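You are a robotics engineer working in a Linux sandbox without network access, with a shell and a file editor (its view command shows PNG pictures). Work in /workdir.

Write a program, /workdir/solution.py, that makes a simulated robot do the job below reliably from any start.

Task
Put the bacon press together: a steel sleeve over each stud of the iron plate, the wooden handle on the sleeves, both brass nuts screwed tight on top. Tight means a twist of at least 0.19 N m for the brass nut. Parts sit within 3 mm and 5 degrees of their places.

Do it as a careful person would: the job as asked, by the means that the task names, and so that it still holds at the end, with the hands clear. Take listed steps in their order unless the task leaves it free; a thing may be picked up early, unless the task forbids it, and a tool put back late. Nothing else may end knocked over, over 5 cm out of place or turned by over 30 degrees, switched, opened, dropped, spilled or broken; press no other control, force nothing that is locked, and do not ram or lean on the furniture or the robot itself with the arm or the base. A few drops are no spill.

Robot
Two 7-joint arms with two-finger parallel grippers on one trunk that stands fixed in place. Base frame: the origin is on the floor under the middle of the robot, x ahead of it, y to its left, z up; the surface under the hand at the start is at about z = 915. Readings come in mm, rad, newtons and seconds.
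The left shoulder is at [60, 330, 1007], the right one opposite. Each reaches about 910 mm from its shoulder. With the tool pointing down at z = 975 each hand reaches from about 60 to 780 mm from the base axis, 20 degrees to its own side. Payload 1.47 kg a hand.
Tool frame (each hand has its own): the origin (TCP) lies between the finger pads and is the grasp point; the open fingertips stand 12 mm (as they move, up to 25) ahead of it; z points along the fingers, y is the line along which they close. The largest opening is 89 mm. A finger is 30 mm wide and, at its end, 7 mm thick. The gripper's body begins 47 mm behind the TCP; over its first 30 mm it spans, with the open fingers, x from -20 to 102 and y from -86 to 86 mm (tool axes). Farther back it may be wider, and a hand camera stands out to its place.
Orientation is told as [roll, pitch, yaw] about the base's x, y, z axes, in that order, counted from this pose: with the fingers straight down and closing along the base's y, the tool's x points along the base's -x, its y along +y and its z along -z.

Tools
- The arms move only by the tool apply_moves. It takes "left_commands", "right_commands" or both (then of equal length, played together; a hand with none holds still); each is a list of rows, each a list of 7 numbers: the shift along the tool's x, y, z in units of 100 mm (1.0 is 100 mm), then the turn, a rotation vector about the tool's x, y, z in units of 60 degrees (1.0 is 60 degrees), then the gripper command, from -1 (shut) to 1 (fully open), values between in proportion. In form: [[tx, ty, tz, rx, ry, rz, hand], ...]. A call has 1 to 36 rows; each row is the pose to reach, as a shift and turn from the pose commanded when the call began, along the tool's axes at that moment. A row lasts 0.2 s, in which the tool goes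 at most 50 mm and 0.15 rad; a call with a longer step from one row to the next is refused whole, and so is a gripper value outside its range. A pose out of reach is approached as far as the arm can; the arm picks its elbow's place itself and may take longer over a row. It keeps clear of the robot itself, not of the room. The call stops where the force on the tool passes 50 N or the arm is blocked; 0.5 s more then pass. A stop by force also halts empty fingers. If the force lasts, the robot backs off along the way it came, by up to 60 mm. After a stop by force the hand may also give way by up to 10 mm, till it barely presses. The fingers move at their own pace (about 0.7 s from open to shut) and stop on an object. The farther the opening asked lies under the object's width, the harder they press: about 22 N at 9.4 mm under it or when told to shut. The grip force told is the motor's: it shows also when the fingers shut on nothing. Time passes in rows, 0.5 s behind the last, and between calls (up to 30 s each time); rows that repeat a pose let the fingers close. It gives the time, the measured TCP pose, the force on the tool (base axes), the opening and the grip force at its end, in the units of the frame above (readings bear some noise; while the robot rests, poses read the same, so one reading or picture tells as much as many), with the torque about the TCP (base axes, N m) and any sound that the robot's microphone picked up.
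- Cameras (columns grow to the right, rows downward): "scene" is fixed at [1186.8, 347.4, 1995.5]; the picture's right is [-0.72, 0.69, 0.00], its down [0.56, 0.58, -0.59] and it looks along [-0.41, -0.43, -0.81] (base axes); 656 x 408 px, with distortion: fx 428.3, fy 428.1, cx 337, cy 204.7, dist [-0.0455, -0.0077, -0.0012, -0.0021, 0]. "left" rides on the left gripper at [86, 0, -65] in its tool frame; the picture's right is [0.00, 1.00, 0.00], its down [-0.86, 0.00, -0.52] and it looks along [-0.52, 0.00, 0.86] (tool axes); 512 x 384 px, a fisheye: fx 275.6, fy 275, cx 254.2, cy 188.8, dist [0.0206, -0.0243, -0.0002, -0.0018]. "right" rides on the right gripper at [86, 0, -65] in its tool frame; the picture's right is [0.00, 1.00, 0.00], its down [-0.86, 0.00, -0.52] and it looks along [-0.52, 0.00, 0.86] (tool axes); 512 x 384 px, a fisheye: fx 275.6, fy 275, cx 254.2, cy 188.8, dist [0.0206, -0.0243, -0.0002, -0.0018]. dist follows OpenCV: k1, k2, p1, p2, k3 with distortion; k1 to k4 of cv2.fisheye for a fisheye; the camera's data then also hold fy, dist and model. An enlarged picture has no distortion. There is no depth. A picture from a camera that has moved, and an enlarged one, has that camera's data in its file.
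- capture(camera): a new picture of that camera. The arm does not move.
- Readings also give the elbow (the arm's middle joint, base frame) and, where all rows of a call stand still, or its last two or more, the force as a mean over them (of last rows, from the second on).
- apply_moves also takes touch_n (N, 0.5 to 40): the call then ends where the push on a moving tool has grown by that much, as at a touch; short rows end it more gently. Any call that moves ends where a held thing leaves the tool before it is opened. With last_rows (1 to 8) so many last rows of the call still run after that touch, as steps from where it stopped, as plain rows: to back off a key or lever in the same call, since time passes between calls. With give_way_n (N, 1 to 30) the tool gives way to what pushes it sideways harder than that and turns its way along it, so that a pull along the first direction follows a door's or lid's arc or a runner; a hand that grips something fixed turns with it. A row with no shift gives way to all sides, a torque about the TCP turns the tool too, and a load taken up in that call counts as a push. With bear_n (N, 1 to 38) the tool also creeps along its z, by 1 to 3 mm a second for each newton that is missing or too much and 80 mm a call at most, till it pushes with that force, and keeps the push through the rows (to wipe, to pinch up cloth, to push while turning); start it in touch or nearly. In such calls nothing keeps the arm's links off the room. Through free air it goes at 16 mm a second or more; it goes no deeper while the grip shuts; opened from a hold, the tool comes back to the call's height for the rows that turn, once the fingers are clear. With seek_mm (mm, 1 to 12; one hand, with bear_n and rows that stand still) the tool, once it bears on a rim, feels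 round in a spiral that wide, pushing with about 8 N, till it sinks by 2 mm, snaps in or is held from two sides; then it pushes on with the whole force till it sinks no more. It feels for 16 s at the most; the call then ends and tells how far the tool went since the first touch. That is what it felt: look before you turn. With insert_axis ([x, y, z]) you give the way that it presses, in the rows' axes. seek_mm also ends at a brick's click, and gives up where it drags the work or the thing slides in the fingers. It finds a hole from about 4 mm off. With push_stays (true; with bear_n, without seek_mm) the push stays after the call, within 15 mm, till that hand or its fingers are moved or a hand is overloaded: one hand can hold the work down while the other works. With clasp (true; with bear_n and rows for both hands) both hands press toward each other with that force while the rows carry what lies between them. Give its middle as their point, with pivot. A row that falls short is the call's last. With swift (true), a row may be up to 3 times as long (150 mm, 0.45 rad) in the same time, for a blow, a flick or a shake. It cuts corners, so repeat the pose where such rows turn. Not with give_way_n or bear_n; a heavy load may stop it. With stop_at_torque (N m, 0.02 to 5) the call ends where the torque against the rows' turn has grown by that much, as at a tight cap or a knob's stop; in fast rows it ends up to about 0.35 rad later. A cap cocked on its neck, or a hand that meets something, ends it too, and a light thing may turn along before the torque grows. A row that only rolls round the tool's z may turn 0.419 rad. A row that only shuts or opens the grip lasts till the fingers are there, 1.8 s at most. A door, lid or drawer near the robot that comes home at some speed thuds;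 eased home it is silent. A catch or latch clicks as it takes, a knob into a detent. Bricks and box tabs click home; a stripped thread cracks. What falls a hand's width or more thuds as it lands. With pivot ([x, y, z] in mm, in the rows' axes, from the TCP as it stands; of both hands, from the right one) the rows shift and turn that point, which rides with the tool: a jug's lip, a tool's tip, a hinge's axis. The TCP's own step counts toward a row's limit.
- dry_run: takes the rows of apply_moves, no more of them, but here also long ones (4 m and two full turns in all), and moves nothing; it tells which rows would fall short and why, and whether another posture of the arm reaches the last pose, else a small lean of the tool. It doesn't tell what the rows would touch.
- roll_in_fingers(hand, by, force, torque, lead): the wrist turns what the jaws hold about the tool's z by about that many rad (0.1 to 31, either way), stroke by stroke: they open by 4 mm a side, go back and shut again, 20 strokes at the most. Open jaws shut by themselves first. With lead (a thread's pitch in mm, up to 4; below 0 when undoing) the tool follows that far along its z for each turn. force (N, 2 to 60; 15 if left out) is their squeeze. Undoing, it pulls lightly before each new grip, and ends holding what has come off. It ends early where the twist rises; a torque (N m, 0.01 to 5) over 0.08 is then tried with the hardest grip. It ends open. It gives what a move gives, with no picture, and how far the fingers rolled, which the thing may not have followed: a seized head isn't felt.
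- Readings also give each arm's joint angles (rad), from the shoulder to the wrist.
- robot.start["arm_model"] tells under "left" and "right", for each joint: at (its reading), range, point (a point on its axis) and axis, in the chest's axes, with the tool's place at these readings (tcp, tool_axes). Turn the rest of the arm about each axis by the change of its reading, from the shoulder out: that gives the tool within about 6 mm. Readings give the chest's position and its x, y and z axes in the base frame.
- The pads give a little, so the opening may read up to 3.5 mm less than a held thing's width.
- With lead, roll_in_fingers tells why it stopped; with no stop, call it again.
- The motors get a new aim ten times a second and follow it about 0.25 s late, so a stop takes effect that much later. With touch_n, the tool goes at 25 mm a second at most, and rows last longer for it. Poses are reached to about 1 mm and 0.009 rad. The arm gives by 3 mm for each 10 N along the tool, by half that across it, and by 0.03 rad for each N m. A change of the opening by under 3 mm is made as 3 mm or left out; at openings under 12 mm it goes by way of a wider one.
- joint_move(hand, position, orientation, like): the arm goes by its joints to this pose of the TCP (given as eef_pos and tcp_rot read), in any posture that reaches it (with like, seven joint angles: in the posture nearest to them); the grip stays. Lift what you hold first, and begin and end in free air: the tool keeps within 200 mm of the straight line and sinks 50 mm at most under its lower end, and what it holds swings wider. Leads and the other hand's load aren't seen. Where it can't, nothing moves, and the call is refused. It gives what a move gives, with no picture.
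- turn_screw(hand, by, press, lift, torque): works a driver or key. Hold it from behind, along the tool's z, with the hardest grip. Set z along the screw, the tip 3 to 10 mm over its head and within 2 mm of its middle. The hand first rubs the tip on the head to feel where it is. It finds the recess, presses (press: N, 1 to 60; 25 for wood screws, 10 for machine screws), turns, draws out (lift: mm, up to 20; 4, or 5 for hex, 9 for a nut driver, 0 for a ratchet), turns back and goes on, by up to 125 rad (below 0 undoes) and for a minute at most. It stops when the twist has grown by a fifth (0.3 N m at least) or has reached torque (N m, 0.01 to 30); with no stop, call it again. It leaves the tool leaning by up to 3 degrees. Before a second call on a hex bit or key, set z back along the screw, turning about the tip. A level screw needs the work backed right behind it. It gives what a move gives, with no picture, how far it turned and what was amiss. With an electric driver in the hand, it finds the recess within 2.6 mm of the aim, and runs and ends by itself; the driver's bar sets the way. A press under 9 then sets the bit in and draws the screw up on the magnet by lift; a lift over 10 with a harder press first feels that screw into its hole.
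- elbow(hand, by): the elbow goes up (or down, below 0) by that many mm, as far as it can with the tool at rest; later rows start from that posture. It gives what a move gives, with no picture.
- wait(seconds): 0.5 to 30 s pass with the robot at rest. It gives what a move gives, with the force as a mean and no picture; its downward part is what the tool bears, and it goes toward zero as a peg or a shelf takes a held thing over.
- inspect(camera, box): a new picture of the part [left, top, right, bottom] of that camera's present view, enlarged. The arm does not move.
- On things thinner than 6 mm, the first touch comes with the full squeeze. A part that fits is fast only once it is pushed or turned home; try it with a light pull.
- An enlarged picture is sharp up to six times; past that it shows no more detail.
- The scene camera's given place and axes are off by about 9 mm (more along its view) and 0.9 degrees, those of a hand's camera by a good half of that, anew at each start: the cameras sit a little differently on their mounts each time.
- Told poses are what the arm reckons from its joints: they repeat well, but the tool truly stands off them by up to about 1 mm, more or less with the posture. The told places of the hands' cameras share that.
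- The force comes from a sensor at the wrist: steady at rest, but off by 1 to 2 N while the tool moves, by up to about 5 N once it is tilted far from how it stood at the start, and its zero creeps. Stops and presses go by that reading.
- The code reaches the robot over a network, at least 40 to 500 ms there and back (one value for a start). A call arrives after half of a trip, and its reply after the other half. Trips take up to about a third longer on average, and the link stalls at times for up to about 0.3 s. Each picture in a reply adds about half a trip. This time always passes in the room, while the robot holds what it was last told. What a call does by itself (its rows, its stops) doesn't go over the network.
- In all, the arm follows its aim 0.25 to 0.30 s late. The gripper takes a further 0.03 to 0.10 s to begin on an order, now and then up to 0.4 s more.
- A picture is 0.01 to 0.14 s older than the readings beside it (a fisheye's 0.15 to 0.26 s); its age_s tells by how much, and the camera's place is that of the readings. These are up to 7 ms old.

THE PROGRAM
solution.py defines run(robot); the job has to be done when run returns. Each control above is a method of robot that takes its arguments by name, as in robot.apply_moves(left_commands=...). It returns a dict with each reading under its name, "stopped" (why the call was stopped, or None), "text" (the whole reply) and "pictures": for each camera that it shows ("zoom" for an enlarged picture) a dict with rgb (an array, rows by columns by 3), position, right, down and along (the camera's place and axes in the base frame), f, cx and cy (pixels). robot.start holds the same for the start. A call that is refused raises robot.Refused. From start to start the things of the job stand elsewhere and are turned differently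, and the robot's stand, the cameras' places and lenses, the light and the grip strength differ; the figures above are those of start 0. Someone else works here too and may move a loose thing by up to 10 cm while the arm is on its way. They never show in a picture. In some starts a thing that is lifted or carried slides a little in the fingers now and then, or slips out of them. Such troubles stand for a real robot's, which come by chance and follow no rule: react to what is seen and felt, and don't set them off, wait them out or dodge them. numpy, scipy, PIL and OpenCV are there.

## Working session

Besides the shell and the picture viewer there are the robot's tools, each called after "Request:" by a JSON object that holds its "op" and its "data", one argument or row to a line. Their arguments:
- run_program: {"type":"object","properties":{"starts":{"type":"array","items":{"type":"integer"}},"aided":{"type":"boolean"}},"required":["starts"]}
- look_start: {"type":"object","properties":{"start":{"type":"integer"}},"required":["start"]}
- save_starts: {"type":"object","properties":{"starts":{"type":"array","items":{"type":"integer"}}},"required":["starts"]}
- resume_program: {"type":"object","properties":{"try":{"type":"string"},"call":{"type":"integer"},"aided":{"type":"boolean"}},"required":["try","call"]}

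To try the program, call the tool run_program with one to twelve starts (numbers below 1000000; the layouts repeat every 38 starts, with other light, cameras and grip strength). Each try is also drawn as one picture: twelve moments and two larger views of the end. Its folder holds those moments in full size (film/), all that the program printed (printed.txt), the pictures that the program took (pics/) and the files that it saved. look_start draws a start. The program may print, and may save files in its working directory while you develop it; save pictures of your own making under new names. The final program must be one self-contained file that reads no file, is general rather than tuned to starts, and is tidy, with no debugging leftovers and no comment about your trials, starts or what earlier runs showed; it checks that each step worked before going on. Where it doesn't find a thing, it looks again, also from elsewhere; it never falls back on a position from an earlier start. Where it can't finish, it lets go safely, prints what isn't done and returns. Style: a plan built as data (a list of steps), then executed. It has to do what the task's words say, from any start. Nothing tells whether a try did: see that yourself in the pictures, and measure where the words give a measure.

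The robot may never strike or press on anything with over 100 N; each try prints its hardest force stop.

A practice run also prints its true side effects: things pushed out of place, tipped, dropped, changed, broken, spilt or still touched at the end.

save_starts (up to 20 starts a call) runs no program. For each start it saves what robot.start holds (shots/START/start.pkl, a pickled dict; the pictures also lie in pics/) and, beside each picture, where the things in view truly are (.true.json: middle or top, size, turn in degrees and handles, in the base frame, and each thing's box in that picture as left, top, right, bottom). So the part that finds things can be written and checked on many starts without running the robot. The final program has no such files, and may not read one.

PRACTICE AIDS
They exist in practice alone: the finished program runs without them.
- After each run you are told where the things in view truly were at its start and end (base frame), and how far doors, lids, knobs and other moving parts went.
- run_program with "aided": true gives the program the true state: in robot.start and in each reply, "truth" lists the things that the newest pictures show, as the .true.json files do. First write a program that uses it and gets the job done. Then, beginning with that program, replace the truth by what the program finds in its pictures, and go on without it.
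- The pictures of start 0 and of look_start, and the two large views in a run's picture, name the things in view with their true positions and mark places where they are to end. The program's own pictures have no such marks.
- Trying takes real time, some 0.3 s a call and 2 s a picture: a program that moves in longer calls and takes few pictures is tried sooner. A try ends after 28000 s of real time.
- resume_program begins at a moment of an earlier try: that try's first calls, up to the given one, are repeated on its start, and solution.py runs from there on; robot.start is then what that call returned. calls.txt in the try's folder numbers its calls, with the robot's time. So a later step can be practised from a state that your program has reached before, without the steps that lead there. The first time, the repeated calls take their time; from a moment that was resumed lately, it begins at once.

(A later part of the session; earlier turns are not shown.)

```bash
cd /workdir && cat src/d_job.py
```

```text
# The job

STATIONS = [("left", [390.0, 190.0, 1190.0], 0.0), ("right", [390.0, -190.0, 1190.0], 0.0),
            ("left", [570.0, 170.0, 1170.0], 5.0), ("right", [570.0, -170.0, 1170.0], -5.0),
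            ("left", [520.0, 0.0, 1150.0], 90.0), ("right", [520.0, 0.0, 1150.0], -90.0),
            ("left", [520.0, 360.0, 1170.0], 30.0), ("right", [520.0, -360.0, 1170.0], -30.0)]
CALIBRATION_VIEWS = [(50.0, 0.0, [40.0, 0.0, 190.0]), (50.0, 0.0, [0.0, 0.0, 110.0]), (110.0, 0.0, [10.0, 45.0, 110.0]),
                     (110.0, 0.0, [10.0, -45.0, 110.0]), (180.0, 0.0, [0.0, 0.0, 110.0]), (180.0, 25.0, [0.0, 0.0, 120.0]),
                     (180.0, 0.0, [60.0, 0.0, 110.0]), (240.0, 0.0, [0.0, 0.0, 110.0])]


class Scene:
    """What one survey has found: the plate, the parts on its studs, the loose parts and bare counter."""

    def __init__(self):
        self.plate, self.seated, self.loose = None, [], []
        self.bare = np.zeros(Chart.GROUND.shape[:2], bool)

    def missing(self, kind):
        return kind.count - sum(thing.kind is kind for thing in self.seated + self.loose)

    def seats(self, kind):
        offsets = (STUD_OFFSET, -STUD_OFFSET) if kind.round else (0.0,)
        places = [self.plate.centre + offset * self.plate.axes[:, 0] for offset in offsets]
        return [Thing(kind, np.r_[place[:2], kind.seat], self.plate.axes) for place in places]

    def free_seats(self, kind):
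        taken = [thing.centre for thing in self.seated if thing.kind is kind]
        return [seat for seat in self.seats(kind) if all(apart(seat.centre, place) > 20.0 for place in taken)]

    def floor(self, point):
        if self.plate and (np.abs((point - self.plate.centre) @ self.plate.axes)[:2] < [86.0, 54.0]).all():
            return COUNTER + PLATE.height
        return COUNTER

    def standing(self, apart_from=None):
        """Points that fill everything known to stand above the plate's top."""
        clouds = [thing.cloud() for thing in self.seated + self.loose if thing is not apart_from]
        if self.plate:
            clouds += [np.linspace(seat.centre - UP * 20.0, np.r_[seat.centre[:2], STUD_TIP], 15)
                       for seat in self.seats(SLEEVE)]
        return np.vstack(clouds + [np.zeros((1, 3))])

    def obstacles(self, apart_from):
        on_plate = self.floor(apart_from.centre) > COUNTER
        return np.vstack([self.standing(apart_from)] + ([] if on_plate else [self.plate.cloud()]))

    def spots(self, kind):
        """Places on bare counter where a part may be set down, the handiest first."""
        free = Chart.GROUND[::15, ::15][Chart.shrunk(self.bare, kind.length / 2 + 30.0)[::15, ::15]]
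        nearest = sorted(free, key=lambda place: apart(place, [430.0, 0.0]))[:12]
        return [Thing(kind, np.r_[place[:2], COUNTER + kind.height / 2], np.eye(3)) for place in nearest]


class Job:
    def __init__(self, robot):
        self.robot = robot
        self.hands = {side: Hand(robot, side) for side in ("left", "right")}
        self.scene, self.stale = Scene(), True
        self.plate_way = np.array([0.0, 1.0, 0.0])
        self.blocked = []

    def use(self, hand):
        for other in self.hands.values():
            if other is not hand:
                other.park()
        hand.withdraw()
        return hand

    # Looking round

    def survey(self):
        """Look from one station after another until everything is accounted for."""
        scene = Scene()
        for station in STATIONS:
            self.scan(scene, *station)
            if scene.plate and not any(scene.missing(kind) > 0 for kind in PARTS):
                break
        note('survey', [(t.kind.name, t.centre, round(t.score, 2), t.upright) for t in [scene.plate] + scene.loose if t], 'seated', [(t.kind.name, t.centre, round(t.score, 2)) for t in scene.seated])  #D
        if not scene.plate:
            raise Mishap("the plate is nowhere to be seen")
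        self.scene, self.stale = scene, False

    def scan(self, scene, side, tcp, heading):
        hand = self.use(self.hands[side])
        hand.go(np.array(tcp), tool_axes(heading), opening=0.0)
        view = hand.capture()
        chart = Chart(view, hand.sees(Chart.GROUND))
        scene.bare |= chart.bare
        if not scene.plate:
            self.find_plate(scene, view, chart)
        if scene.plate:
            self.find_seated(scene, hand)
        for kind in PARTS:
            if scene.missing(kind) > 0:
                self.find_loose(scene, hand, view, chart, kind)

    def find_plate(self, scene, view, chart):
        for guess in chart.patches(PLATE):
            guess = replace(guess, centre=np.r_[guess.centre[:2], COUNTER + PLATE.height / 2])
            plate = view.fit(guess, level(PLATE, 16.0, 6.0), 2.0)
            note('  plate', plate.centre, plate.score)  #D
            if plate.score > 1.4:
                same_way = plate.axes[:, 0] @ self.plate_way > 0.0
                scene.plate = plate if same_way else replace(plate, axes=yawed(180.0) @ plate.axes)
                self.plate_way = scene.plate.axes[:, 0]
                return

    def find_seated(self, scene, hand):
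        for kind in PARTS:
            for seat in scene.free_seats(kind):
                handle_on = not scene.free_seats(HANDLE)
                if kind is SLEEVE and handle_on:
                    scene.seated.append(seat)
                elif (kind is not NUT or handle_on) and hand.sees(seat.cloud()).all():
                    found = hand.look(seat, 14.0).fit(seat, level(kind, 7.0, 3.0), 0.9)
                    note('  seat', kind.name, found.centre - seat.centre, found.score)  #D
                    if found.score > SURE:
                        scene.seated.append(found)

    def find_loose(self, scene, hand, view, chart, kind):
        def unexplained(point):
            """Whether no known thing lies on the sight line through a point."""
            known = scene.standing() - view.place
            sight = unit(point - view.place)
            return np.linalg.norm(known - np.outer(known @ sight, sight), axis=1).min() > 7.0

        if kind is SLEEVE:
            specks = [speck for speck in chart.specks() if unexplained(speck)][:14]
            guesses = [recognise(view, kind, speck, scene.floor(speck), 18.0, 1.5) for speck in specks]
            note('  specks', [(g.centre[:2].round(), round(g.score, 2), g.upright) for g in guesses if g.score > 0.5])  #D
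            guesses = sorted((guess for guess in guesses if guess.score > 0.55), key=lambda guess: -guess.score)[:6]
        else:
            guesses = chart.patches(kind)
        for guess in guesses:
            if scene.missing(kind) > 0 and unexplained(guess.centre):
                close, floor = hand.look(guess, 25.0), scene.floor(guess.centre)
                if kind.round:
                    found = recognise(close, kind, guess.centre, floor, 16.0, 0.9)
                else:
                    guess = replace(guess, centre=np.r_[guess.centre[:2], floor + kind.height / 2])
                    found = close.fit(guess, level(kind, 14.0, 7.0), 1.8)
                note('  loose', kind.name, found.centre, round(found.score, 2), found.upright)  #D
                others = [thing for thing in scene.seated + scene.loose if thing.kind is kind]
                if found.score > SURE and all(apart(found.centre, other.centre) > 17.0 for other in others):
                    scene.loose.append(found)

    def calibrate(self, side):
        """Find how the camera sits on a hand from views of one round part."""
        hand, scene = self.hands[side], Scene()
        for station in (station for station in STATIONS if station[0] == side):
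            self.scan(scene, *station)
            marks = [thing for thing in scene.loose if thing.kind.round and thing.upright]
            if marks:
                break
        else:
            raise Mishap(f"the {side} camera sees no round part")
        mark = min(marks, key=lambda thing: abs(apart(thing.centre, hand.shoulder) - 430.0))
        top, sightings, misses = mark.centre[2] + mark.kind.height / 2, [], []
        face = UP * mark.kind.height / 2
        for heading, lean, offset in CALIBRATION_VIEWS:
            axes = tool_axes(hand.azimuth(mark.centre) + hand.sign * heading, lean)
            hand.go(hand.drawn_in(mark.centre + face - axes @ offset, axes), axes)
            span = 20.0 if len(sightings) < 2 else 10.0
            view = hand.look(mark, span + 4.0)
            nearer = shift(unit(view.place - mark.centre) * 10.0, 1.0)
            found = view.fit(mark, level(mark.kind, span) + [nearer], 0.7)
            if found.score > SURE:
                sightings.append((view, view.project(found.centre + face)))
                hand.fix, point, misses = bundle(sightings, np.r_[mark.centre[:2], top])
                mark = replace(mark, centre=point - face)
        note('calibrated', side, mark.kind.name, mark.centre, hand.fix[:3], np.degrees(hand.fix[3:]), len(sightings), np.std(misses))  #D
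        if len(sightings) < 6 or np.std(misses) > 0.6:
            hand.fix = np.zeros(6)
            raise Mishap(f"the {side} camera's views do not agree")

    # Fetching and fitting a part

    def fit(self, kind, number):
        """See to it that so many parts of a kind are on the studs."""
        for _ in range(4):
            if self.stale:
                self.survey()
            if kind.count - len(self.scene.free_seats(kind)) >= number:
                return
            self.stale = True
            hand, part, grip, target = self.choose(kind)
            self.pick(hand, part, grip)
            if target.centre[2] == kind.seat:
                self.mount(hand, target)
            else:
                self.set_down(hand, target)
        raise Mishap(f"the {kind.name} is not on the studs")

    def choose(self, kind):
        """The easiest way to bring a part to a seat, or else to a spot from where that can be done."""
        scene, ways = self.scene, []
        for part in (thing for thing in scene.loose if thing.kind is kind):
            obstacles = scene.obstacles(part)
            for hand in self.hands.values():
                routes = {}
                for grip in grips_on(part):
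                    lifted = grip.tcp + carried(part).centre - part.centre
                    poses = [(tcp, grip.axes) for tcp in (grip.tcp, hand.backed_off(grip.tcp, grip.axes), lifted)]
                    cost = hand.strain(poses) + abs(grip.lean) / 12.0
                    if cost == np.inf:
                        continue
                    cost += crowding(grip.tcp, grip.axes, kind, obstacles)
                    cost += 6.0 * sum(apart(grip.tcp, tcp) < 25.0 and abs(grip.axes[:, 1] @ axes[:, 1]) > 0.85
                                      for tcp, axes in self.blocked)
                    if grip.lean not in routes:
                        routes[grip.lean] = self.routes(hand, grip.held, part.upright, obstacles)
                    for extra, target in routes[grip.lean]:
                        swing = hand.wrist_at(*pose_for(grip.held, target)) - hand.wrist_at(grip.tcp, grip.axes)
                        extra += abs(swing) / 150.0 + apart(part.centre, target.centre) / 400.0
                        ways.append((cost + extra, hand, part, grip, target))
        if not ways:
            raise Mishap(f"no {kind.name} is in sight and within reach")
        cost, *way = min(ways, key=lambda way: way[0])
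        note('choose', kind.name, 'cost', round(cost, 1), way[0].side, way[1].centre, 'hd', round(bearing(way[2].axes[:, 1]) - 90), 'lean', way[2].lean, '->', way[3].centre, round(bearing(way[3].axes[:, 0])))  #D
        return way

    def routes(self, hand, held, to_seat, obstacles):
        """Costs and targets for a held part: free seats if it may go there, and else spots on the counter."""
        kind, routes = held.kind, []
        for seat in self.scene.free_seats(kind) if to_seat else []:
            for yaw in np.arange(0.0, 360.0, 20.0 if kind.round else 180.0):
                target = replace(seat, axes=yawed(yaw) @ seat.axes)
                routes.append((hand.strain([pose_for(held, t) for t in (target, carried(target))]), target))
        if all(cost == np.inf for cost, _ in routes):
            for spot in self.scene.spots(kind):
                for yaw in np.arange(0.0, 360.0, 30.0):
                    target = replace(spot, axes=yawed(yaw))
                    cost = hand.strain([pose_for(held, t) for t in (target, carried(target))])
                    if cost < np.inf:
                        cost += crowding(*pose_for(held, target), kind, obstacles)
                        routes.append((10.0 + cost + apart(spot.centre, [430.0, 0.0]) / 50.0, target))
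        return sorted((route for route in routes if route[0] < np.inf), key=lambda route: route[0])[:24]

    def pick(self, hand, part, grip):
        kind = part.kind
        self.use(hand).go(hand.backed_off(grip.tcp, grip.axes), grip.axes, opening=opening_for(kind))
        turning = [spin(UP, 15.0, 10.0)] if not part.upright else []
        part = hand.look(part, 16.0).fit(part, level(kind, 12.0, 5.0) + turning, 0.7 if kind.round else 1.2)
        note(' hover', part.centre, part.score)  #D
        if part.score < SURE:
            raise Mishap(f"the {kind.name} is no longer where it was")
        grip = max(grips_on(part), key=lambda other: np.trace(other.axes.T @ grip.axes))
        touched = hand.move(grip.tcp - grip.axes[:, 2] * (kind.bite + 8.0), grip.axes, step=20.0, rest=0)
        touched = touched or hand.move(grip.tcp, grip.axes, step=2.5, touch_n=4.0)
        if touched and np.linalg.norm(hand.tcp - grip.tcp) > 3.0:
            self.blocked.append((grip.tcp, grip.axes))
            raise Mishap(f"the fingers met something on their way to the {kind.name}")
        hand.set_opening(0.0)
        if abs(hand.width - kind.width + 1.0) > 3.0:
            raise Mishap(f"the fingers did not close on the {kind.name}")
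        hand.take(replace(part, axes=grip.axes @ grip.held.axes))
        if part.upright:
            gripped = hand.look(part, 8.0).fit(hand.load(), level(kind, 4.0, 2.0), 0.4)
            note(' gripped', gripped.centre - part.centre, gripped.score)  #D
            if gripped.score > SURE:
                hand.take(gripped)
        hand.go(hand.tcp + carried(part).centre - part.centre, hand.axes, step=20.0)

    def check_hold(self, hand):
        """Measure again how the part lies in the fingers."""
        part = hand.load()
        view = hand.look(part, 12.0)
        across, sight = hand.axes[:, 1], unit(view.place - part.centre)
        still = view.fit(part, level(part.kind, 1.0, 0.5), 0.3)
        note(' hold', (still.centre - part.centre) @ hand.axes, still.score, part.score)  #D
        if np.linalg.norm(still.centre - part.centre) > 0.35 or still.score < 0.75 * part.score:
            freedoms = [shift(np.cross(across, sight), 12.0), shift(sight * 6.0, 2.0), shift(across, 0.0),
                        spin(across, max(part.kind.length, part.kind.height) / 3.0, 25.0)]
            slid = view.fit(view.fit(part, freedoms, 0.6), [(twist, 1.0) for twist, _ in freedoms], 0.3)
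            note(' slid', (slid.centre - part.centre) @ hand.axes, np.degrees(Rotation.from_matrix(part.axes.T @ slid.axes).as_rotvec()), slid.score)  #D
            still = slid if slid.score > still.score else still
        if still.score < 0.6:
            raise Mishap(f"the {part.kind.name} cannot be made out in the fingers")
        hand.take(still)

    def mount(self, hand, seat):
        """Put the held part over the stud or studs and lower it to its seat."""
        kind = seat.kind
        for _ in range(3):
            seat = self.aim(hand, seat)
            if self.lower(hand, seat):
                return self.release(hand)
            hand.move(hand.tcp + carried(hand.load()).centre - hand.load().centre, step=10.0)
        raise Mishap(f"the {kind.name} does not go down on the stud")

    def aim(self, hand, seat):
        """The seat as this hand's camera finds it from close by, beside the part that it holds."""
        kind = seat.kind
        tcp, axes = pose_for(hand.held, carried(seat))
        ahead, across = np.cross(axes[:, 1], axes[:, 2] * [0, 0, 1]), axes[:, 1]
        asides = [-22.0 * unit(ahead)] if kind.round else [-25.0 * unit(ahead) + s * 36.0 * across for s in (1, -1)]
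        aside = max(asides, key=lambda offset: hand.slack(tcp + offset, axes))
        hand.go(hand.drawn_in(tcp + aside, axes) if hand.slack(tcp + aside, axes) < 2.0 else tcp + aside, axes, step=30.0)
        guess = Thing(STUD if kind.round else STUDS, np.r_[seat.centre[:2], STUD_TIP], seat.axes)
        studs = hand.look(guess, 12.0).fit(guess, level(guess.kind, 9.0, 3.0), 0.45)
        note(' studs', studs.centre - guess.centre, studs.score)  #D
        if studs.score < SURE:
            raise Mishap("the stud is not where it was")
        self.check_hold(hand)
        return replace(seat, centre=np.r_[studs.centre[:2], kind.seat], axes=studs.axes)

    def lower(self, hand, seat):
        """Thread the held part on by feel; tells whether it came to rest on its seat."""
        kind = seat.kind
        home, axes = pose_for(hand.held, seat)
        rim = home + UP * (STUD_TIP - kind.seat + kind.height / 2)
        hand.settle(rim + UP * 4.0, axes)
        if hand.move(rim - UP * 4.5, axes, step=0.8, touch_n=4.0) and hand.tcp[2] > rim[2] - 3.0:
            down = [float(value) for value in -hand.axes[2]]
            hand.rows([np.zeros(6)] * 3, bear_n=6.0, seek_mm=2.5, insert_axis=down)
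            if hand.tcp[2] > rim[2] - 3.0:
                return False
        for above, step, push in ((5.0, 4.0, 9.0), (-3.0, 0.8, 5.0)):
            if hand.tcp[2] > home[2] + above + 0.5:
                hand.move(np.r_[hand.tcp[:2], home[2] + above], step=step, touch_n=push)
        note(' seat depth', hand.tcp - home)  #D
        return hand.tcp[2] < home[2] + 2.5

    def release(self, hand):
        kind, hand.held = hand.held.kind, None
        hand.set_opening(opening_for(kind))
        hand.withdraw()

    def set_down(self, hand, target):
        """Stand the held part on the counter."""
        hand.go(*pose_for(hand.held, carried(target)), step=30.0)
        tcp, axes = pose_for(hand.held, target)
        if not hand.move(tcp + UP * 14.0, axes, step=5.0, touch_n=5.0):
            hand.move(tcp - UP * 6.0, axes, step=1.0, touch_n=3.5)
        self.release(hand)

    # Screwing a nut tight

    def tighten(self, index):
        if self.stale:
            self.survey()
        seat = self.scene.seats(NUT)[index]
        hand = max(self.hands.values(), key=lambda hand: -apart(hand.shoulder, seat.centre))
        self.stale = True
        heading = hand.azimuth(seat.centre) + hand.sign * 166.0
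        nut = self.find_nut(self.use(hand), seat, heading)
        grip = grip_on(nut, heading, 0.0)
        hand.go(grip.tcp + UP * (NUT.bite + 5.0), grip.axes, step=15.0)
        hand.settle(grip.tcp, grip.axes)
        for _ in range(6):
            reply = hand.read(self.robot.roll_in_fingers(hand=hand.side, by=12.0, lead=1.0, torque=TWIST_WANTED))
            note(' roll', hand.tcp, reply['text'][:400])  #D
            if reply["stopped"]:
                break
        hand.set_opening(opening_for(NUT))
        hand.withdraw()
        self.find_nut(hand, seat, heading)

    def find_nut(self, hand, seat, heading):
        """Measure a nut on its stud from above and aslant."""
        axes, nut, sightings, face = tool_axes(heading), seat, [], UP * NUT.height / 2
        for offset in ([70.0, 0.0, 50.0], [0.0, 0.0, 50.0]):
            hand.go(hand.drawn_in(seat.centre + face - axes @ offset, axes), axes, opening=opening_for(NUT))
            view = hand.look(nut, 12.0)
            nut = view.fit(nut, level(NUT, 8.0) + [shift(unit(view.place - nut.centre) * 8.0, 1.0)], 0.5)
            if nut.score < SURE:
                raise Mishap("no nut is to be seen on the stud")
            sightings.append((view, view.project(nut.centre + face)))
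        top = least_squares(lambda point: misses_of(sightings, point), nut.centre + face)
        note(' nut', top.x - face, nut.centre, top.fun)  #D
        return replace(nut, centre=top.x - face, axes=np.eye(3))

    # Ending

    def let_go(self):
        """Set down what a hand still holds and draw the hands back."""
        self.stale = True
        for hand in self.hands.values():
            if hand.held:
                part = hand.load()
                hand.move(hand.tcp + carried(part).centre - part.centre, step=10.0)
                routes = self.routes(hand, hand.held, False, self.scene.standing())
                if routes:
                    self.set_down(hand, routes[0][1])
            hand.withdraw()

    def clear(self):
        for hand in self.hands.values():
            hand.park()


def misses_of(sightings, point):
    """By how many mm each view's sight line misses a point."""
    return np.ravel([(view.project(point) - pixel) / view.scale(point) for view, pixel in sightings])


def bundle(sightings, guess):
    """A camera's offset on its mount and the place of a point of known height that it saw."""
    def residuals(values):
        for view, _ in sightings:
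            view.correct(values[:6])
        priors = values / [4.0, 4.0, 8.0, 0.007, 0.007, 0.007, 30.0, 30.0, 0.5]
        return np.r_[misses_of(sightings, guess + values[6:]) / 0.2, priors]

    values = least_squares(residuals, np.zeros(9), x_scale=[1, 1, 1, 0.01, 0.01, 0.01, 1, 1, 1]).x
    return values[:6], guess + values[6:], residuals(values)[:-9] * 0.2


PLAN = [
    ("calibrate the left camera", Job.calibrate, ("left",)),
    ("calibrate the right camera", Job.calibrate, ("right",)),
    ("put a sleeve over the first stud", Job.fit, (SLEEVE, 1)),
    ("put a sleeve over the second stud", Job.fit, (SLEEVE, 2)),
    ("put the handle on the sleeves", Job.fit, (HANDLE, 1)),
    ("put the first nut on", Job.fit, (NUT, 1)),
    ("put the second nut on", Job.fit, (NUT, 2)),
    ("screw the first nut tight", Job.tighten, (0,)),
    ("screw the second nut tight", Job.tighten, (1,)),
    ("take the hands clear", Job.clear, ()),
]
TRIES = 6


def run(robot):
    job = Job(robot)
    for done, (title, action, arguments) in enumerate(PLAN):
        note('==', title)  #D
        for _ in range(TRIES):
            try:
                action(job, *arguments)
                break
            except (Mishap, robot.Refused) as trouble:
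                print(f"{title}: {trouble}")
                try:
                    job.let_go()
                except (Mishap, robot.Refused) as further:
                    print(f"letting go: {further}")
        else:
            print("Not done: " + "; ".join(step[0] for step in PLAN[done:]))
            return
    print("The press is assembled and both nuts are tight.")
```

```bash
cd /workdir && cat dev/build.py && ls dev runs && grep -v '   mv' runs/018_start10/log.txt | cut -c1-700
```

```text
import sys
src=''.join(open('/workdir/src/'+f).read() for f in('a_base.py','b_see.py','c_hand.py','d_job.py'))
if 'final' in sys.argv:
    src=''.join(l for l in src.splitlines(True) if not l.rstrip().endswith('#D'))
else:
    src+='''

import time as _time
_T0=_time.time(); _LOG=[None]
np.set_printoptions(precision=2,suppress=True,linewidth=200,legacy='1.25')
def note(*a):
    if _LOG[0] is None: _LOG[0]=open('log.txt','w')
    print('%4d'%(_time.time()-_T0),*[round(x,2) if isinstance(x,float) else x for x in a],file=_LOG[0],flush=True)
_print=print
def print(*a,**k):
    _print(*a,**k)
    if not k: note('PRINT',*a)
'''
    for f in sys.argv[1:]: src+='\n'+open(f).read()
open('/workdir/solution.py','w').write(src)
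dev:
base.py
build.py
c1.py
cam.py
core.py
dat.py
e1.py
e2.py
e3.py
e4.py
e5.py
e6.py
e7.py
e8.py
montage.py
p1.py
see.py
t1.py
t2.py
t3.py
t4.py
t5.py
t6.py
t7.py
t8.py
t9.py
v1.py
v2.py

runs:
002_start1
004_start0
005_start0
006_start1
006_start3
007_start3
008_start10
008_start13
009_start10
010_start10
011_start10
012_start10
013_start10
014_start0
014_start2
014_start4
014_start5
015_start0
015_start2
015_start4
015_start5
016_start1
016_start11
016_start12
016_start15
016_start17
016_start18
016_start21
016_start24
016_start6
016_start7
016_start8
016_start9
017_start0
017_start10
017_start8
018_start0
018_start10
018_start8
   0 == calibrate the left camera
   8   plate [469.   -24.49 919.  ] 2.55
  10   seat handle [4.02 4.86 0.  ] 0.57
  11   seat sleeve [-1.63 -4.88  0.  ] 0.21
  13   seat sleeve [-5.91 -5.45  0.  ] 0.31
  15   loose handle [452.2  159.59 924.  ] 1.88 True
  21   specks [(array([521., 121.]), 1.29, True), (array([423.,  53.]), 0.69, False), (array([426., -89.]), 0.9, False), (array([333., 163.]), 1.4, True), (array([503.,  50.]), 0.85, False), (array([429.,  36.]), 0.6, False), (array([427., -10.]), 0.59, False), (array([566., 310.]), 0.79, False), (array([393., 179.]), 0.69, False), (array([420., 312.]), 0.73, False), (array([422., -81.]), 0.76, False), (array([366., 306.]), 0.81, False), (array([367., 306.]), 0.92, False)]
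  26   loose sleeve [333.58 163.31 933.  ] 2.32 True
  27   loose sleeve [521.51 122.85 933.  ] 1.61 True
  59 calibrated left sleeve [525.82 125.8  932.78] [-2.64  1.37  5.85] [-0.29  0.59 -0.34] 8 0.15
  59 == calibrate the right camera
  72   plate [474.32 -11.77 919.  ] 2.08
  74   seat handle [ 5.38 -4.11  0.  ] 0.49
  75   seat sleeve [-5.85  5.9   0.  ] 0.18
  77   seat sleeve [ 3.64 -5.03  0.  ] 0.26
  79   loose handle [457.3  176.59 924.  ] 1.29 True
  81   loose nut [ 389.37 -242.62  922.5 ] 0.97 True
  85   specks [(array([334., 181.]), 1.18, True), (array([434.,  59.]), 1.03, False), (array([535.,  76.]), 0.68, False), (array([429., -87.]), 0.71, False), (array([507., -89.]), 0.94, False), (array([432.,  55.]), 0.92, False), (array([476., -58.]), 0.66, False), (array([431.,   1.]), 0.61, False), (array([429., -61.]), 0.65, False), (array([539., 137.]), 0.78, False), (array([343., 189.]), 0.55, False), (array([ 397., -320.]), 0.59, False), (array([458., -86.]), 0.77, False)]
  92   loose sleeve [334.62 182.81 933.  ] 1.6 True
  94   loose sleeve [433.97  57.23 932.  ] 0.64 False
  96   loose sleeve [504.59 -88.81 932.  ] 0.63 False
  98   loose sleeve [434.65  62.94 932.  ] 0.62 False
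 101   loose sleeve [544.22 148.1  924.  ] 1.17 False
 140 calibrated right nut [ 393.89 -239.63  922.09] [ 1.36  0.04 15.07] [ 0.02  0.01 -0.52] 8 0.11
 140 == put a sleeve over the first stud
 155   plate [472.59 -21.27 919.  ] 2.46
 157   seat handle [2.62 6.37 0.  ] 0.5
 159   seat sleeve [ 0.09 -5.73  0.  ] 0.19
 160   seat sleeve [-6.63 -3.36  0.  ] 0.29
 163   loose handle [455.1  160.66 924.  ] 2.12 True
 167   specks [(array([337., 163.]), 1.12, True), (array([522., 125.]), 1.15, True), (array([430., -83.]), 0.89, False), (array([430.,  55.]), 0.71, False), (array([507.,  53.]), 1.07, False), (array([432.,  45.]), 0.62, False), (array([566., 310.]), 0.71, False), (array([432.,  -6.]), 0.59, False), (array([426., -77.]), 0.82, False), (array([419., 310.]), 0.69, False), (array([370., 304.]), 0.8, False), (array([486., 310.]), 0.68, False), (array([369., 304.]), 0.9, False), (array([392., 170.]), 0.64, False)]
 172   loose sleeve [523.44 124.65 933.  ] 1.7 True
 173   loose sleeve [337.95 163.08 933.  ] 2.19 True
 188   seat handle [ 3.82 -3.17  0.  ] 0.51
 189   seat sleeve [-5.46  7.18  0.  ] 0.26
 191   seat sleeve [4.84 0.68 0.  ] 0.23
 192   loose nut [ 393.88 -239.42  922.5 ] 1.71 True
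 208   seat sleeve [-4.75  3.11  0.  ] 0.31
 209   seat sleeve [ 6.5  -1.62  0.  ] 0.51
 211   loose nut [ 698.6 -171.   922.5] 2.36 True
 211 survey [('plate', array([472.59, -21.27, 919.  ]), 2.46, True), ('handle', array([455.1 , 160.66, 924.  ]), 2.12, True), ('sleeve', array([523.44, 124.65, 933.  ]), 1.7, True), ('sleeve', array([337.95, 163.08, 933.  ]), 2.19, True), ('nut', array([ 393.88, -239.42,  922.5 ]), 1.71, True), ('nut', array([ 698.6, -171. ,  922.5]), 2.36, True)] seated []
 211 choose sleeve cost 0.3 left [523.44 124.65 933.  ] hd -240 lean 0.0 -> [473.45  23.72 944.  ] 109
 220  hover [525.38 125.   933.  ] 1.84
 236  gripped [ 0.91 -0.48  0.  ] 1.38
 249  studs [1.79 1.73 0.  ] 2.19
 251  hold [ 0.41 -0.14  0.  ] 1.44 1.38
 251  slid [-0.54 -0.1   0.78] [ 0.   -0.13 -0.  ] 1.59
 281  seat depth [-0.07  0.57 -0.98]
 294   plate [472.09 -19.91 919.  ] 2.44
 296   seat handle [3.05 6.39 0.  ] 0.49
 297   seat sleeve [0.09 1.25 0.  ] 1.29
 299   seat sleeve [-7.23 -3.19  0.  ] 0.31
 302   loose handle [454.77 160.88 924.  ] 2.07 True
 306   specks [(array([501., -77.]), 0.87, False), (array([427.,  55.]), 0.76, False), (array([429., -82.]), 0.89, False), (array([505.,  54.]), 1.14, False), (array([336., 163.]), 0.88, True), (array([432.,  50.]), 0.65, False), (array([566., 310.]), 0.76, False), (array([430., -30.]), 0.59, False), (array([427., -75.]), 0.73, False), (array([420., 310.]), 0.74, False), (array([368., 305.]), 0.76, False), (array([369., 304.]), 0.89, False), (array([482., 310.]), 0.66, False), (array([397., 179.]), 0.6, False)]
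 311   loose sleeve [501.19  37.39 932.  ] 0.93 False
 328   seat handle [ 4.36 -4.54  0.  ] 0.53
 330   seat sleeve [ 5.95 -0.82  0.  ] 0.2
 331   loose nut [ 393.87 -239.51  922.5 ] 1.72 True
 344   seat sleeve [-4.8   0.82  0.  ] 0.5
 345   loose nut [ 698.48 -170.85  922.5 ] 2.4 True
 345 survey [('plate', array([472.09, -19.91, 919.  ]), 2.44, True), ('handle', array([454.77, 160.88, 924.  ]), 2.07, True), ('sleeve', array([501.19,  37.39, 932.  ]), 0.93, False), ('nut', array([ 393.87, -239.51,  922.5 ]), 1.72, True), ('nut', array([ 698.48, -170.85,  922.5 ]), 2.4, True)] seated [('sleeve', array([473.23,  26.33, 944.  ]), 1.29)]
 345 == put a sleeve over the second stud
 346 choose sleeve cost 18.2 left [501.19  37.39 932.  ] hd -131 lean -28.0 -> [370.   0. 933.] 180
 356  hover [498.72  44.19 932.  ] 0.41
 356 PRINT put a sleeve over the second stud: the sleeve is no longer where it was
 368   plate [472.39 -20.33 919.  ] 2.47
 370   seat handle [2.68 5.4  0.  ] 0.47
 372   seat sleeve [0.18 1.72 0.  ] 1.26
 373   seat sleeve [-6.48 -4.1   0.  ] 0.28
 375   loose handle [455.07 160.97 924.  ] 2.13 True
 382   specks [(array([429.,  56.]), 0.7, False), (array([430., -83.]), 0.83, False), (array([337., 163.]), 0.98, True), (array([507.,  54.]), 1.05, False), (array([424.,  21.]), 0.6, False), (array([411., 507.]), 0.59, False), (array([566., 310.]), 0.66, False), (array([430., -28.]), 0.59, False), (array([429., -73.]), 0.64, False), (array([369., 510.]), 0.77, False), (array([370., 507.]), 0.7, False), (array([425., 310.]), 0.67, False)]
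 388   loose sleeve [511.02  51.38 932.  ] 0.84 False
 402   seat handle [ 4.63 -4.23  0.  ] 0.56
 404   seat sleeve [ 3.09 -2.08  0.  ] 0.2
 405   loose nut [ 393.87 -239.65  922.5 ] 1.69 True
 419   seat sleeve [-4.75  1.28  0.  ] 0.5
 421   loose nut [ 698.58 -171.19  922.5 ] 2.44 True
 421 survey [('plate', array([472.39, -20.33, 919.  ]), 2.47, True), ('handle', array([455.07, 160.97, 924.  ]), 2.13, True), ('sleeve', array([511.02,  51.38, 932.  ]), 0.84, False), ('nut', array([ 393.87, -239.65,  922.5 ]), 1.69, True), ('nut', array([ 698.58, -171.19,  922.5 ]), 2.44, True)] seated [('sleeve', array([473.47,  26.38, 944.  ]), 1.26)]
 421 choose sleeve cost 14.7 left [511.02  51.38 932.  ] hd -119 lean -28.0 -> [370.   0. 933.] 180
 434  hover [521.61  55.44 932.  ] 0.23
 434 PRINT put a sleeve over the second stud: the sleeve is no longer where it was
 449   plate [472.17 -20.14 919.  ] 2.42
 451   seat handle [2.65 7.89 0.  ] 0.55
 452   seat sleeve [0.17 1.64 0.  ] 1.29
 454   seat sleeve [-6.24 -4.23  0.  ] 0.29
 456   loose handle [455.11 160.82 924.  ] 2.11 True
 460   specks [(array([502., -77.]), 0.78, False), (array([427.,  55.]), 0.71, False), (array([430., -82.]), 0.9, False), (array([505.,  54.]), 0.97, False), (array([337., 163.]), 0.92, True), (array([289., 562.]), 0.69, False), (array([342., 495.]), 0.51, False), (array([432.,  45.]), 0.64, False), (array([287., 553.]), 0.53, False), (array([566., 310.]), 0.72, False), (array([431.,  -3.]), 0.59, False), (array([408., 453.]), 0.55, False), (array([416., 310.]), 0.65, False)]
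 467   loose sleeve [501.09  37.9  932.  ] 0.94 False
 484   seat handle [ 4.24 -4.42  0.  ] 0.52
 485   seat sleeve [ 1.57 -3.95  0.  ] 0.21
 487   loose nut [ 393.94 -239.82  922.5 ] 1.72 True
 504   seat sleeve [-4.45  2.42  0.  ] 0.52
 505   loose nut [ 698.85 -171.02  922.5 ] 2.43 True
 505 survey [('plate', array([472.17, -20.14, 919.  ]), 2.42, True), ('handle', array([455.11, 160.82, 924.  ]), 2.11, True), ('sleeve', array([501.09,  37.9 , 932.  ]), 0.94, False), ('nut', array([ 393.94, -239.82,  922.5 ]), 1.72, True), ('nut', array([ 698.85, -171.02,  922.5 ]), 2.43, True)] seated [('sleeve', array([473.35,  26.49, 944.  ]), 1.29)]
 505 choose sleeve cost 18.2 left [501.09  37.9  932.  ] hd -131 lean -28.0 -> [370.   0. 933.] 180
 518  hover [497.84  45.51 932.  ] 0.28
 518 PRINT put a sleeve over the second stud: the sleeve is no longer where it was
 535   plate [472.29 -20.5  919.  ] 2.45
 537   seat handle [2.75 6.41 0.  ] 0.5
 538   seat sleeve [0.13 1.59 0.  ] 1.31
 540   seat sleeve [-6.69 -3.87  0.  ] 0.28
 542   loose handle [454.87 160.63 924.  ] 2.09 True
 546   specks [(array([502., -80.]), 0.78, False), (array([430., -83.]), 0.88, False), (array([428.,  55.]), 0.71, False), (array([506.,  53.]), 1.01, False), (array([282., 557.]), 0.64, False), (array([336., 163.]), 1.03, True), (array([432.,  45.]), 0.63, False), (array([565., 310.]), 0.74, False), (array([430., -30.]), 0.56, False), (array([426., -77.]), 0.83, False), (array([408., 455.]), 0.54, False), (array([421., 310.]), 0.7, False)]
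 552   loose sleeve [337.79 163.14 933.  ] 2.19 True
 567   seat handle [ 4.34 -4.39  0.  ] 0.5
 568   seat sleeve [ 4.31 -1.01  0.  ] 0.27
 570   loose nut [ 393.89 -239.77  922.5 ] 1.68 True
 586   seat sleeve [-4.73  1.81  0.  ] 0.47
 588   loose nut [ 698.69 -171.45  922.5 ] 2.4 True
 588 survey [('plate', array([472.29, -20.5 , 919.  ]), 2.45, True), ('handle', array([454.87, 160.63, 924.  ]), 2.09, True), ('sleeve', array([337.79, 163.14, 933.  ]), 2.19, True), ('nut', array([ 393.89, -239.77,  922.5 ]), 1.68, True), ('nut', array([ 698.69, -171.45,  922.5 ]), 2.4, True)] seated [('sleeve', array([473.28,  26.08, 944.  ]), 1.31)]
 588 choose sleeve cost 0.7 right [337.79 163.14 933.  ] hd -105 lean 0.0 -> [471.43 -65.5  944.  ] -131
 602  hover [338.59 167.06 933.  ] 1.84
 612  gripped [-0.23  0.06  0.  ] 1.71
 623  studs [1.48 3.71 0.  ] 2.16
 624  hold [-1.26 -0.03  0.  ] 1.66 1.71
 625  slid [-0.59  0.02 -0.49] [-0.    0.16  0.  ] 1.73
 652  seat depth [0.17 0.01 0.69]
 673   plate [472.63 -21.39 919.  ] 2.45
 675   seat handle [ 5.34 -4.45  0.  ] 0.45
 676   seat sleeve [0.01 2.69 0.  ] 1.28
 678   seat sleeve [-0.62  2.3   0.  ] 1.2
 680   loose handle [455.22 160.95 924.  ] 2.15 True
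 695   seat handle [ 3.77 -3.13  0.  ] 0.53
 697   loose nut [ 393.7  -239.77  922.5 ] 1.73 True
 713   loose nut [ 698.75 -171.25  922.5 ] 2.41 True
 713 survey [('plate', array([472.63, -21.39, 919.  ]), 2.45, True), ('handle', array([455.22, 160.95, 924.  ]), 2.15, True), ('nut', array([ 393.7 , -239.77,  922.5 ]), 1.73, True), ('nut', array([ 698.75, -171.25,  922.5 ]), 2.41, True)] seated [('sleeve', array([473.44,  26.29, 944.  ]), 1.28), ('sleeve', array([471.21, -64.09, 944.  ]), 1.2)]
 713 == put the handle on the sleeves
 713 choose handle cost 0.6 left [455.22 160.95 924.  ] hd 87 lean 0.0 -> [472.63 -21.39 971.  ] 89
 719  hover [456.02 160.32 924.  ] 2.14
 729  gripped [ 1.7  -0.32  0.  ] 1.26
 739  studs [-0.47  2.06  0.  ] 1.07
 741  hold [-0.62 -0.14 -0.  ] 1.51 1.26
 742  slid [-2.21 -0.15  2.07] [-0.   -0.38 -0.  ] 1.88
 768  seat depth [ 1.13  0.95 -2.59]
 780   plate [471.54 -20.28 919.  ] 2.3
 782   seat handle [0.29 0.92 0.  ] 1.1
 784   seat nut [-4.73 -7.45  0.  ] 0.22
 785   seat nut [-6.68  4.31  0.  ] 0.26
 799   seat nut [-7.27 -6.63  0.  ] 0.4
 801   seat nut [-4.43 -1.38  0.  ] 0.32
 802   loose nut [ 394.   -239.67  922.5 ] 1.7 True
 817   seat nut [ 4.39 -3.7   0.  ] 0.29
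 818   loose nut [ 698.84 -171.61  922.5 ] 2.39 True
 818 survey [('plate', array([471.54, -20.28, 919.  ]), 2.3, True), ('nut', array([ 394.  , -239.67,  922.5 ]), 1.7, True), ('nut', array([ 698.84, -171.61,  922.5 ]), 2.39, True)] seated [('handle', array([471.83, -19.36, 971.  ]), 1.1), ('sleeve', array([472.41,  24.72, 944.  ]), 0.0), ('sleeve', array([470.67, -65.27, 944.  ]), 0.0)]
 818 == put the first nut on
 818 choose nut cost 0.5 right [ 394.   -239.67  922.5 ] hd -150 lean 0.0 -> [470.67 -65.27 993.  ] -131
 830  hover [ 394.49 -239.43  922.5 ] 1.85
 842  gripped [-0.96 -0.06  0.  ] 1.68
 845 PRINT put the first nut on: the nut slipped out of the right hand
 861   plate [473.02 -20.53 919.  ] 2.34
 863   seat handle [-0.86  1.01  0.  ] 1.15
 865   seat nut [-5.84 -7.44  0.  ] 0.22
 867   seat nut [-3.62 -0.6   0.  ] 0.13
 882   seat nut [-7.53 -6.28  0.  ] 0.34
 884   seat nut [-6.15 -0.94  0.  ] 0.34
 886   loose nut [ 393.72 -238.47  922.5 ] 1.71 True
 901   seat nut [ 2.77 -3.48  0.  ] 0.28
 903   loose nut [ 698.54 -171.15  922.5 ] 2.38 True
 903 survey [('plate', array([473.02, -20.53, 919.  ]), 2.34, True), ('nut', array([ 393.72, -238.47,  922.5 ]), 1.71, True), ('nut', array([ 698.54, -171.15,  922.5 ]), 2.38, True)] seated [('handle', array([472.15, -19.52, 971.  ]), 1.15), ('sleeve', array([474.  ,  24.46, 944.  ]), 0.0), ('sleeve', array([472.04, -65.52, 944.  ]), 0.0)]
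 903 choose nut cost 0.5 right [ 393.72 -238.47  922.5 ] hd -150 lean 0.0 -> [472.04 -65.52 993.  ] -131
 914  hover [ 394.29 -238.58  922.5 ] 1.8
 925  gripped [-0.44  0.26  0.  ] 1.66
 937  studs [0.75 3.92 0.  ] 1.96
 939  hold [-0.51 -0.01  0.  ] 1.56 1.66
 939  slid [ 0.86  0.   -1.13] [ 0.    0.47 -0.  ] 1.79
 961  seat depth [0.6  0.61 1.22]
 976   plate [472.41 -20.69 919.  ] 2.33
 978   seat handle [-1.09  1.15  0.  ] 0.9
 980   seat nut [-5.73 -7.05  0.  ] 0.22
 981   seat nut [-0.81  1.3   0.  ] 2.24
 992   seat nut [-6.48 -6.29  0.  ] 0.32
1005   seat nut [ 3.36 -3.71  0.  ] 0.28
1006   loose nut [ 699.13 -171.23  922.5 ] 2.44 True
1006 survey [('plate', array([472.41, -20.69, 919.  ]), 2.33, True), ('nut', array([ 699.13, -171.23,  922.5 ]), 2.44, True)] seated [('handle', array([471.32, -19.54, 971.  ]), 0.9), ('nut', array([470.68, -64.38, 993.  ]), 2.24), ('sleeve', array([473.32,  24.3 , 944.  ]), 0.0), ('sleeve', array([471.49, -65.68, 944.  ]), 0.0)]
1006 == put the second nut on
1006 choose nut cost 1.6 right [ 699.13 -171.23  922.5 ] hd -180 lean 10.0 -> [473.32  24.3  993.  ] -151
1019  hover [ 701.05 -169.28  922.5 ] 1.5
1029  gripped [0.15 1.09 0.  ] 1.96
1041  studs [1.69 4.19 0.  ] 1.86
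1043  hold [0.68 0.37 0.12] 1.65 1.96
1043  slid [ 1.57  0.35 -0.66] [-0.   0.1  0. ] 1.87
1064  seat depth [0.44 0.25 1.62]
1085   plate [470.34 -21.29 919.  ] 2.14
1087   seat handle [0.74 1.17 0.  ] 0.89
1089   seat nut [1.64 1.28 0.  ] 1.83
1091   seat nut [1.37 1.53 0.  ] 2.24
1091 survey [('plate', array([470.34, -21.29, 919.  ]), 2.14, True)] seated [('handle', array([471.08, -20.13, 971.  ]), 0.89), ('nut', array([472.98,  24.97, 993.  ]), 1.83), ('nut', array([470.7 , -64.75, 993.  ]), 2.24), ('sleeve', array([471.35,  23.69, 944.  ]), 0.0), ('sleeve', array([469.33, -66.28, 944.  ]), 0.0)]
1091 == screw the first nut tight
1103  nut [474.31  25.05 993.18] [475.43  24.46 994.72] [-0.48 -0.02  0.52  0.01]
1182  roll [ 473.4   27.  1012.5] t: 581.7
left_eef_pos: [473.4, 27.0, 1012.5]
left_tcp_rot: [-0.014, -0.009, -0.326]
left_ft_force: [0.2, 0.1, -0.8]
left_mean force: [0.0, -0.01, -0.88]
left_torque: [-0.05, 0.04, -0.01]
left_grip_width: 38.5
left_finger_force: 0.1
left_joint angles: [2.587, -0.892, -1.41, 1.716, -0.874, 1.587, -2.239]
left_elbow: [277.2, 404.1, 1196.7]
right_eef_pos: [249.8, -419.2, 1171.2]
right_tcp_rot: [0.0, -
1267  roll [ 473.2   28.7 1011.2] t: 630.4
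left_eef_pos: [473.2, 28.7, 1011.2]
left_tcp_rot: [-0.019, 0.014, 0.237]
left_ft_force: [0.0, 0.0, -0.7]
left_mean force: [-0.11, 0.11, -0.76]
left_torque: [-0.02, 0.0, 0.0]
left_grip_width: 38.5
left_finger_force: 0.1
left_joint angles: [2.553, -0.766, -1.487, 1.731, -0.749, 1.496, -1.752]
left_elbow: [256.0, 397.0, 1220.8]
right_eef_pos: [249.8, -419.2, 1171.2]
right_tcp_rot: [0.0, -0.0
1353  roll [ 476.    30.8 1010.7] t: 679.4
left_eef_pos: [476.0, 30.8, 1010.7]
left_tcp_rot: [-0.012, 0.03, 0.791]
left_ft_force: [0.1, 0.2, -0.8]
left_mean force: [0.1, 0.09, -0.83]
left_torque: [-0.05, 0.02, 0.01]
left_grip_width: 38.5
left_finger_force: 0.1
left_joint angles: [2.536, -0.667, -1.553, 1.74, -0.648, 1.428, -1.269]
left_elbow: [237.8, 390.0, 1238.0]
right_eef_pos: [249.8, -419.2, 1171.2]
right_tcp_rot: [0.0, -0.004
1401  roll [ 475.8   31.3 1010.9] t: 703.2
left_eef_pos: [475.8, 31.3, 1010.9]
left_tcp_rot: [0.019, 0.019, 1.871]
left_ft_force: [0.2, -0.1, -0.7]
left_mean force: [0.1, 0.0, -0.78]
left_torque: [-0.01, 0.03, 0.01]
left_grip_width: 38.5
left_finger_force: 0.0
left_joint angles: [2.56, -0.436, -1.724, 1.761, -0.419, 1.321, -0.346]
left_elbow: [197.9, 359.0, 1269.0]
right_eef_pos: [249.8, -419.2, 1171.2]
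right_tcp_rot: [0.0, -0.004
1413  nut [476.58  29.56 985.67] [477.4   27.91 988.16] [ 0.27 -0.   -0.3   0.01]
1413 == screw the second nut tight
1424   plate [472.68 -18.13 919.  ] 2.19
1427   seat handle [0.37 1.59 0.  ] 0.86
1429   seat nut [-3.07  5.55  0.  ] 1.6
1431   seat nut [1.08 1.81 0.  ] 2.26
1431 survey [('plate', array([472.68, -18.13, 919.  ]), 2.19, True)] seated [('handle', array([473.04, -16.54, 971.  ]), 0.86), ('nut', array([471.37,  32.39, 993.  ]), 1.6), ('nut', array([472.  , -61.29, 993.  ]), 2.26), ('sleeve', array([474.44,  26.84, 944.  ]), 0.0), ('sleeve', array([470.91, -63.09, 944.  ]), 0.0)]
1449  nut [473.21 -57.82 993.48] [474.14 -57.02 995.16] [ 0.08 -0.   -0.1   0.  ]
1532  roll [ 473.2  -58.4 1011.6] t: 772.3
left_eef_pos: [249.6, 419.5, 1170.6]
left_tcp_rot: [-0.002, -0.002, 1.572]
left_ft_force: [-0.2, 0.0, -0.6]
left_mean force: [-0.08, 0.05, -0.61]
left_torque: [-0.02, -0.02, 0.0]
left_grip_width: 0.0
left_finger_force: 19.8
left_joint angles: [1.098, -1.171, -0.452, 2.019, -0.518, 2.187, -0.977]
left_elbow: [-33.9, 564.0, 1163.9]
right_eef_pos: [473.2, -58.4, 1011.6]
right_tcp_rot: [0.003
1623  roll [ 472.5  -58.6 1009.5] t: 820.5
left_eef_pos: [249.6, 419.5, 1170.6]
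left_tcp_rot: [-0.002, -0.002, 1.572]
left_ft_force: [0.0, -0.1, -0.8]
left_mean force: [0.02, -0.08, -0.8]
left_torque: [0.01, 0.01, 0.0]
left_grip_width: 0.0
left_finger_force: 20.6
left_joint angles: [1.096, -1.171, -0.452, 2.019, -0.518, 2.187, -0.977]
left_elbow: [-33.9, 564.0, 1163.9]
right_eef_pos: [472.5, -58.6, 1009.5]
right_tcp_rot: [-0.014, 
1732  roll [ 471.7  -58.8 1008.3] t: 868.4
left_eef_pos: [249.6, 419.5, 1170.6]
left_tcp_rot: [-0.002, -0.002, 1.572]
left_ft_force: [0.0, -0.3, -0.4]
left_mean force: [-0.02, -0.21, -0.41]
left_torque: [0.03, 0.03, 0.02]
left_grip_width: 0.0
left_finger_force: 20.2
left_joint angles: [1.096, -1.171, -0.452, 2.019, -0.518, 2.187, -0.977]
left_elbow: [-34.9, 564.0, 1165.0]
right_eef_pos: [471.7, -58.8, 1008.3]
right_tcp_rot: [-0.03
1779  roll [ 471.2  -59.3 1007.9] t: 891.9
left_eef_pos: [249.6, 419.5, 1170.6]
left_tcp_rot: [-0.002, -0.002, 1.572]
left_ft_force: [0.1, -0.1, -0.6]
left_mean force: [0.02, -0.12, -0.61]
left_torque: [0.0, 0.03, 0.0]
left_grip_width: 0.0
left_finger_force: 20.1
left_joint angles: [1.096, -1.171, -0.452, 2.019, -0.518, 2.187, -0.979]
left_elbow: [-34.9, 564.0, 1165.0]
right_eef_pos: [471.2, -59.3, 1007.9]
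right_tcp_rot: [0.009, 0
1790  nut [471.29 -57.33 986.99] [472.5  -56.44 989.12] [ 0.17 -0.   -0.2   0.  ]
1790 == take the hands clear
1795 PRINT The press is assembled and both nuts are tight.
```

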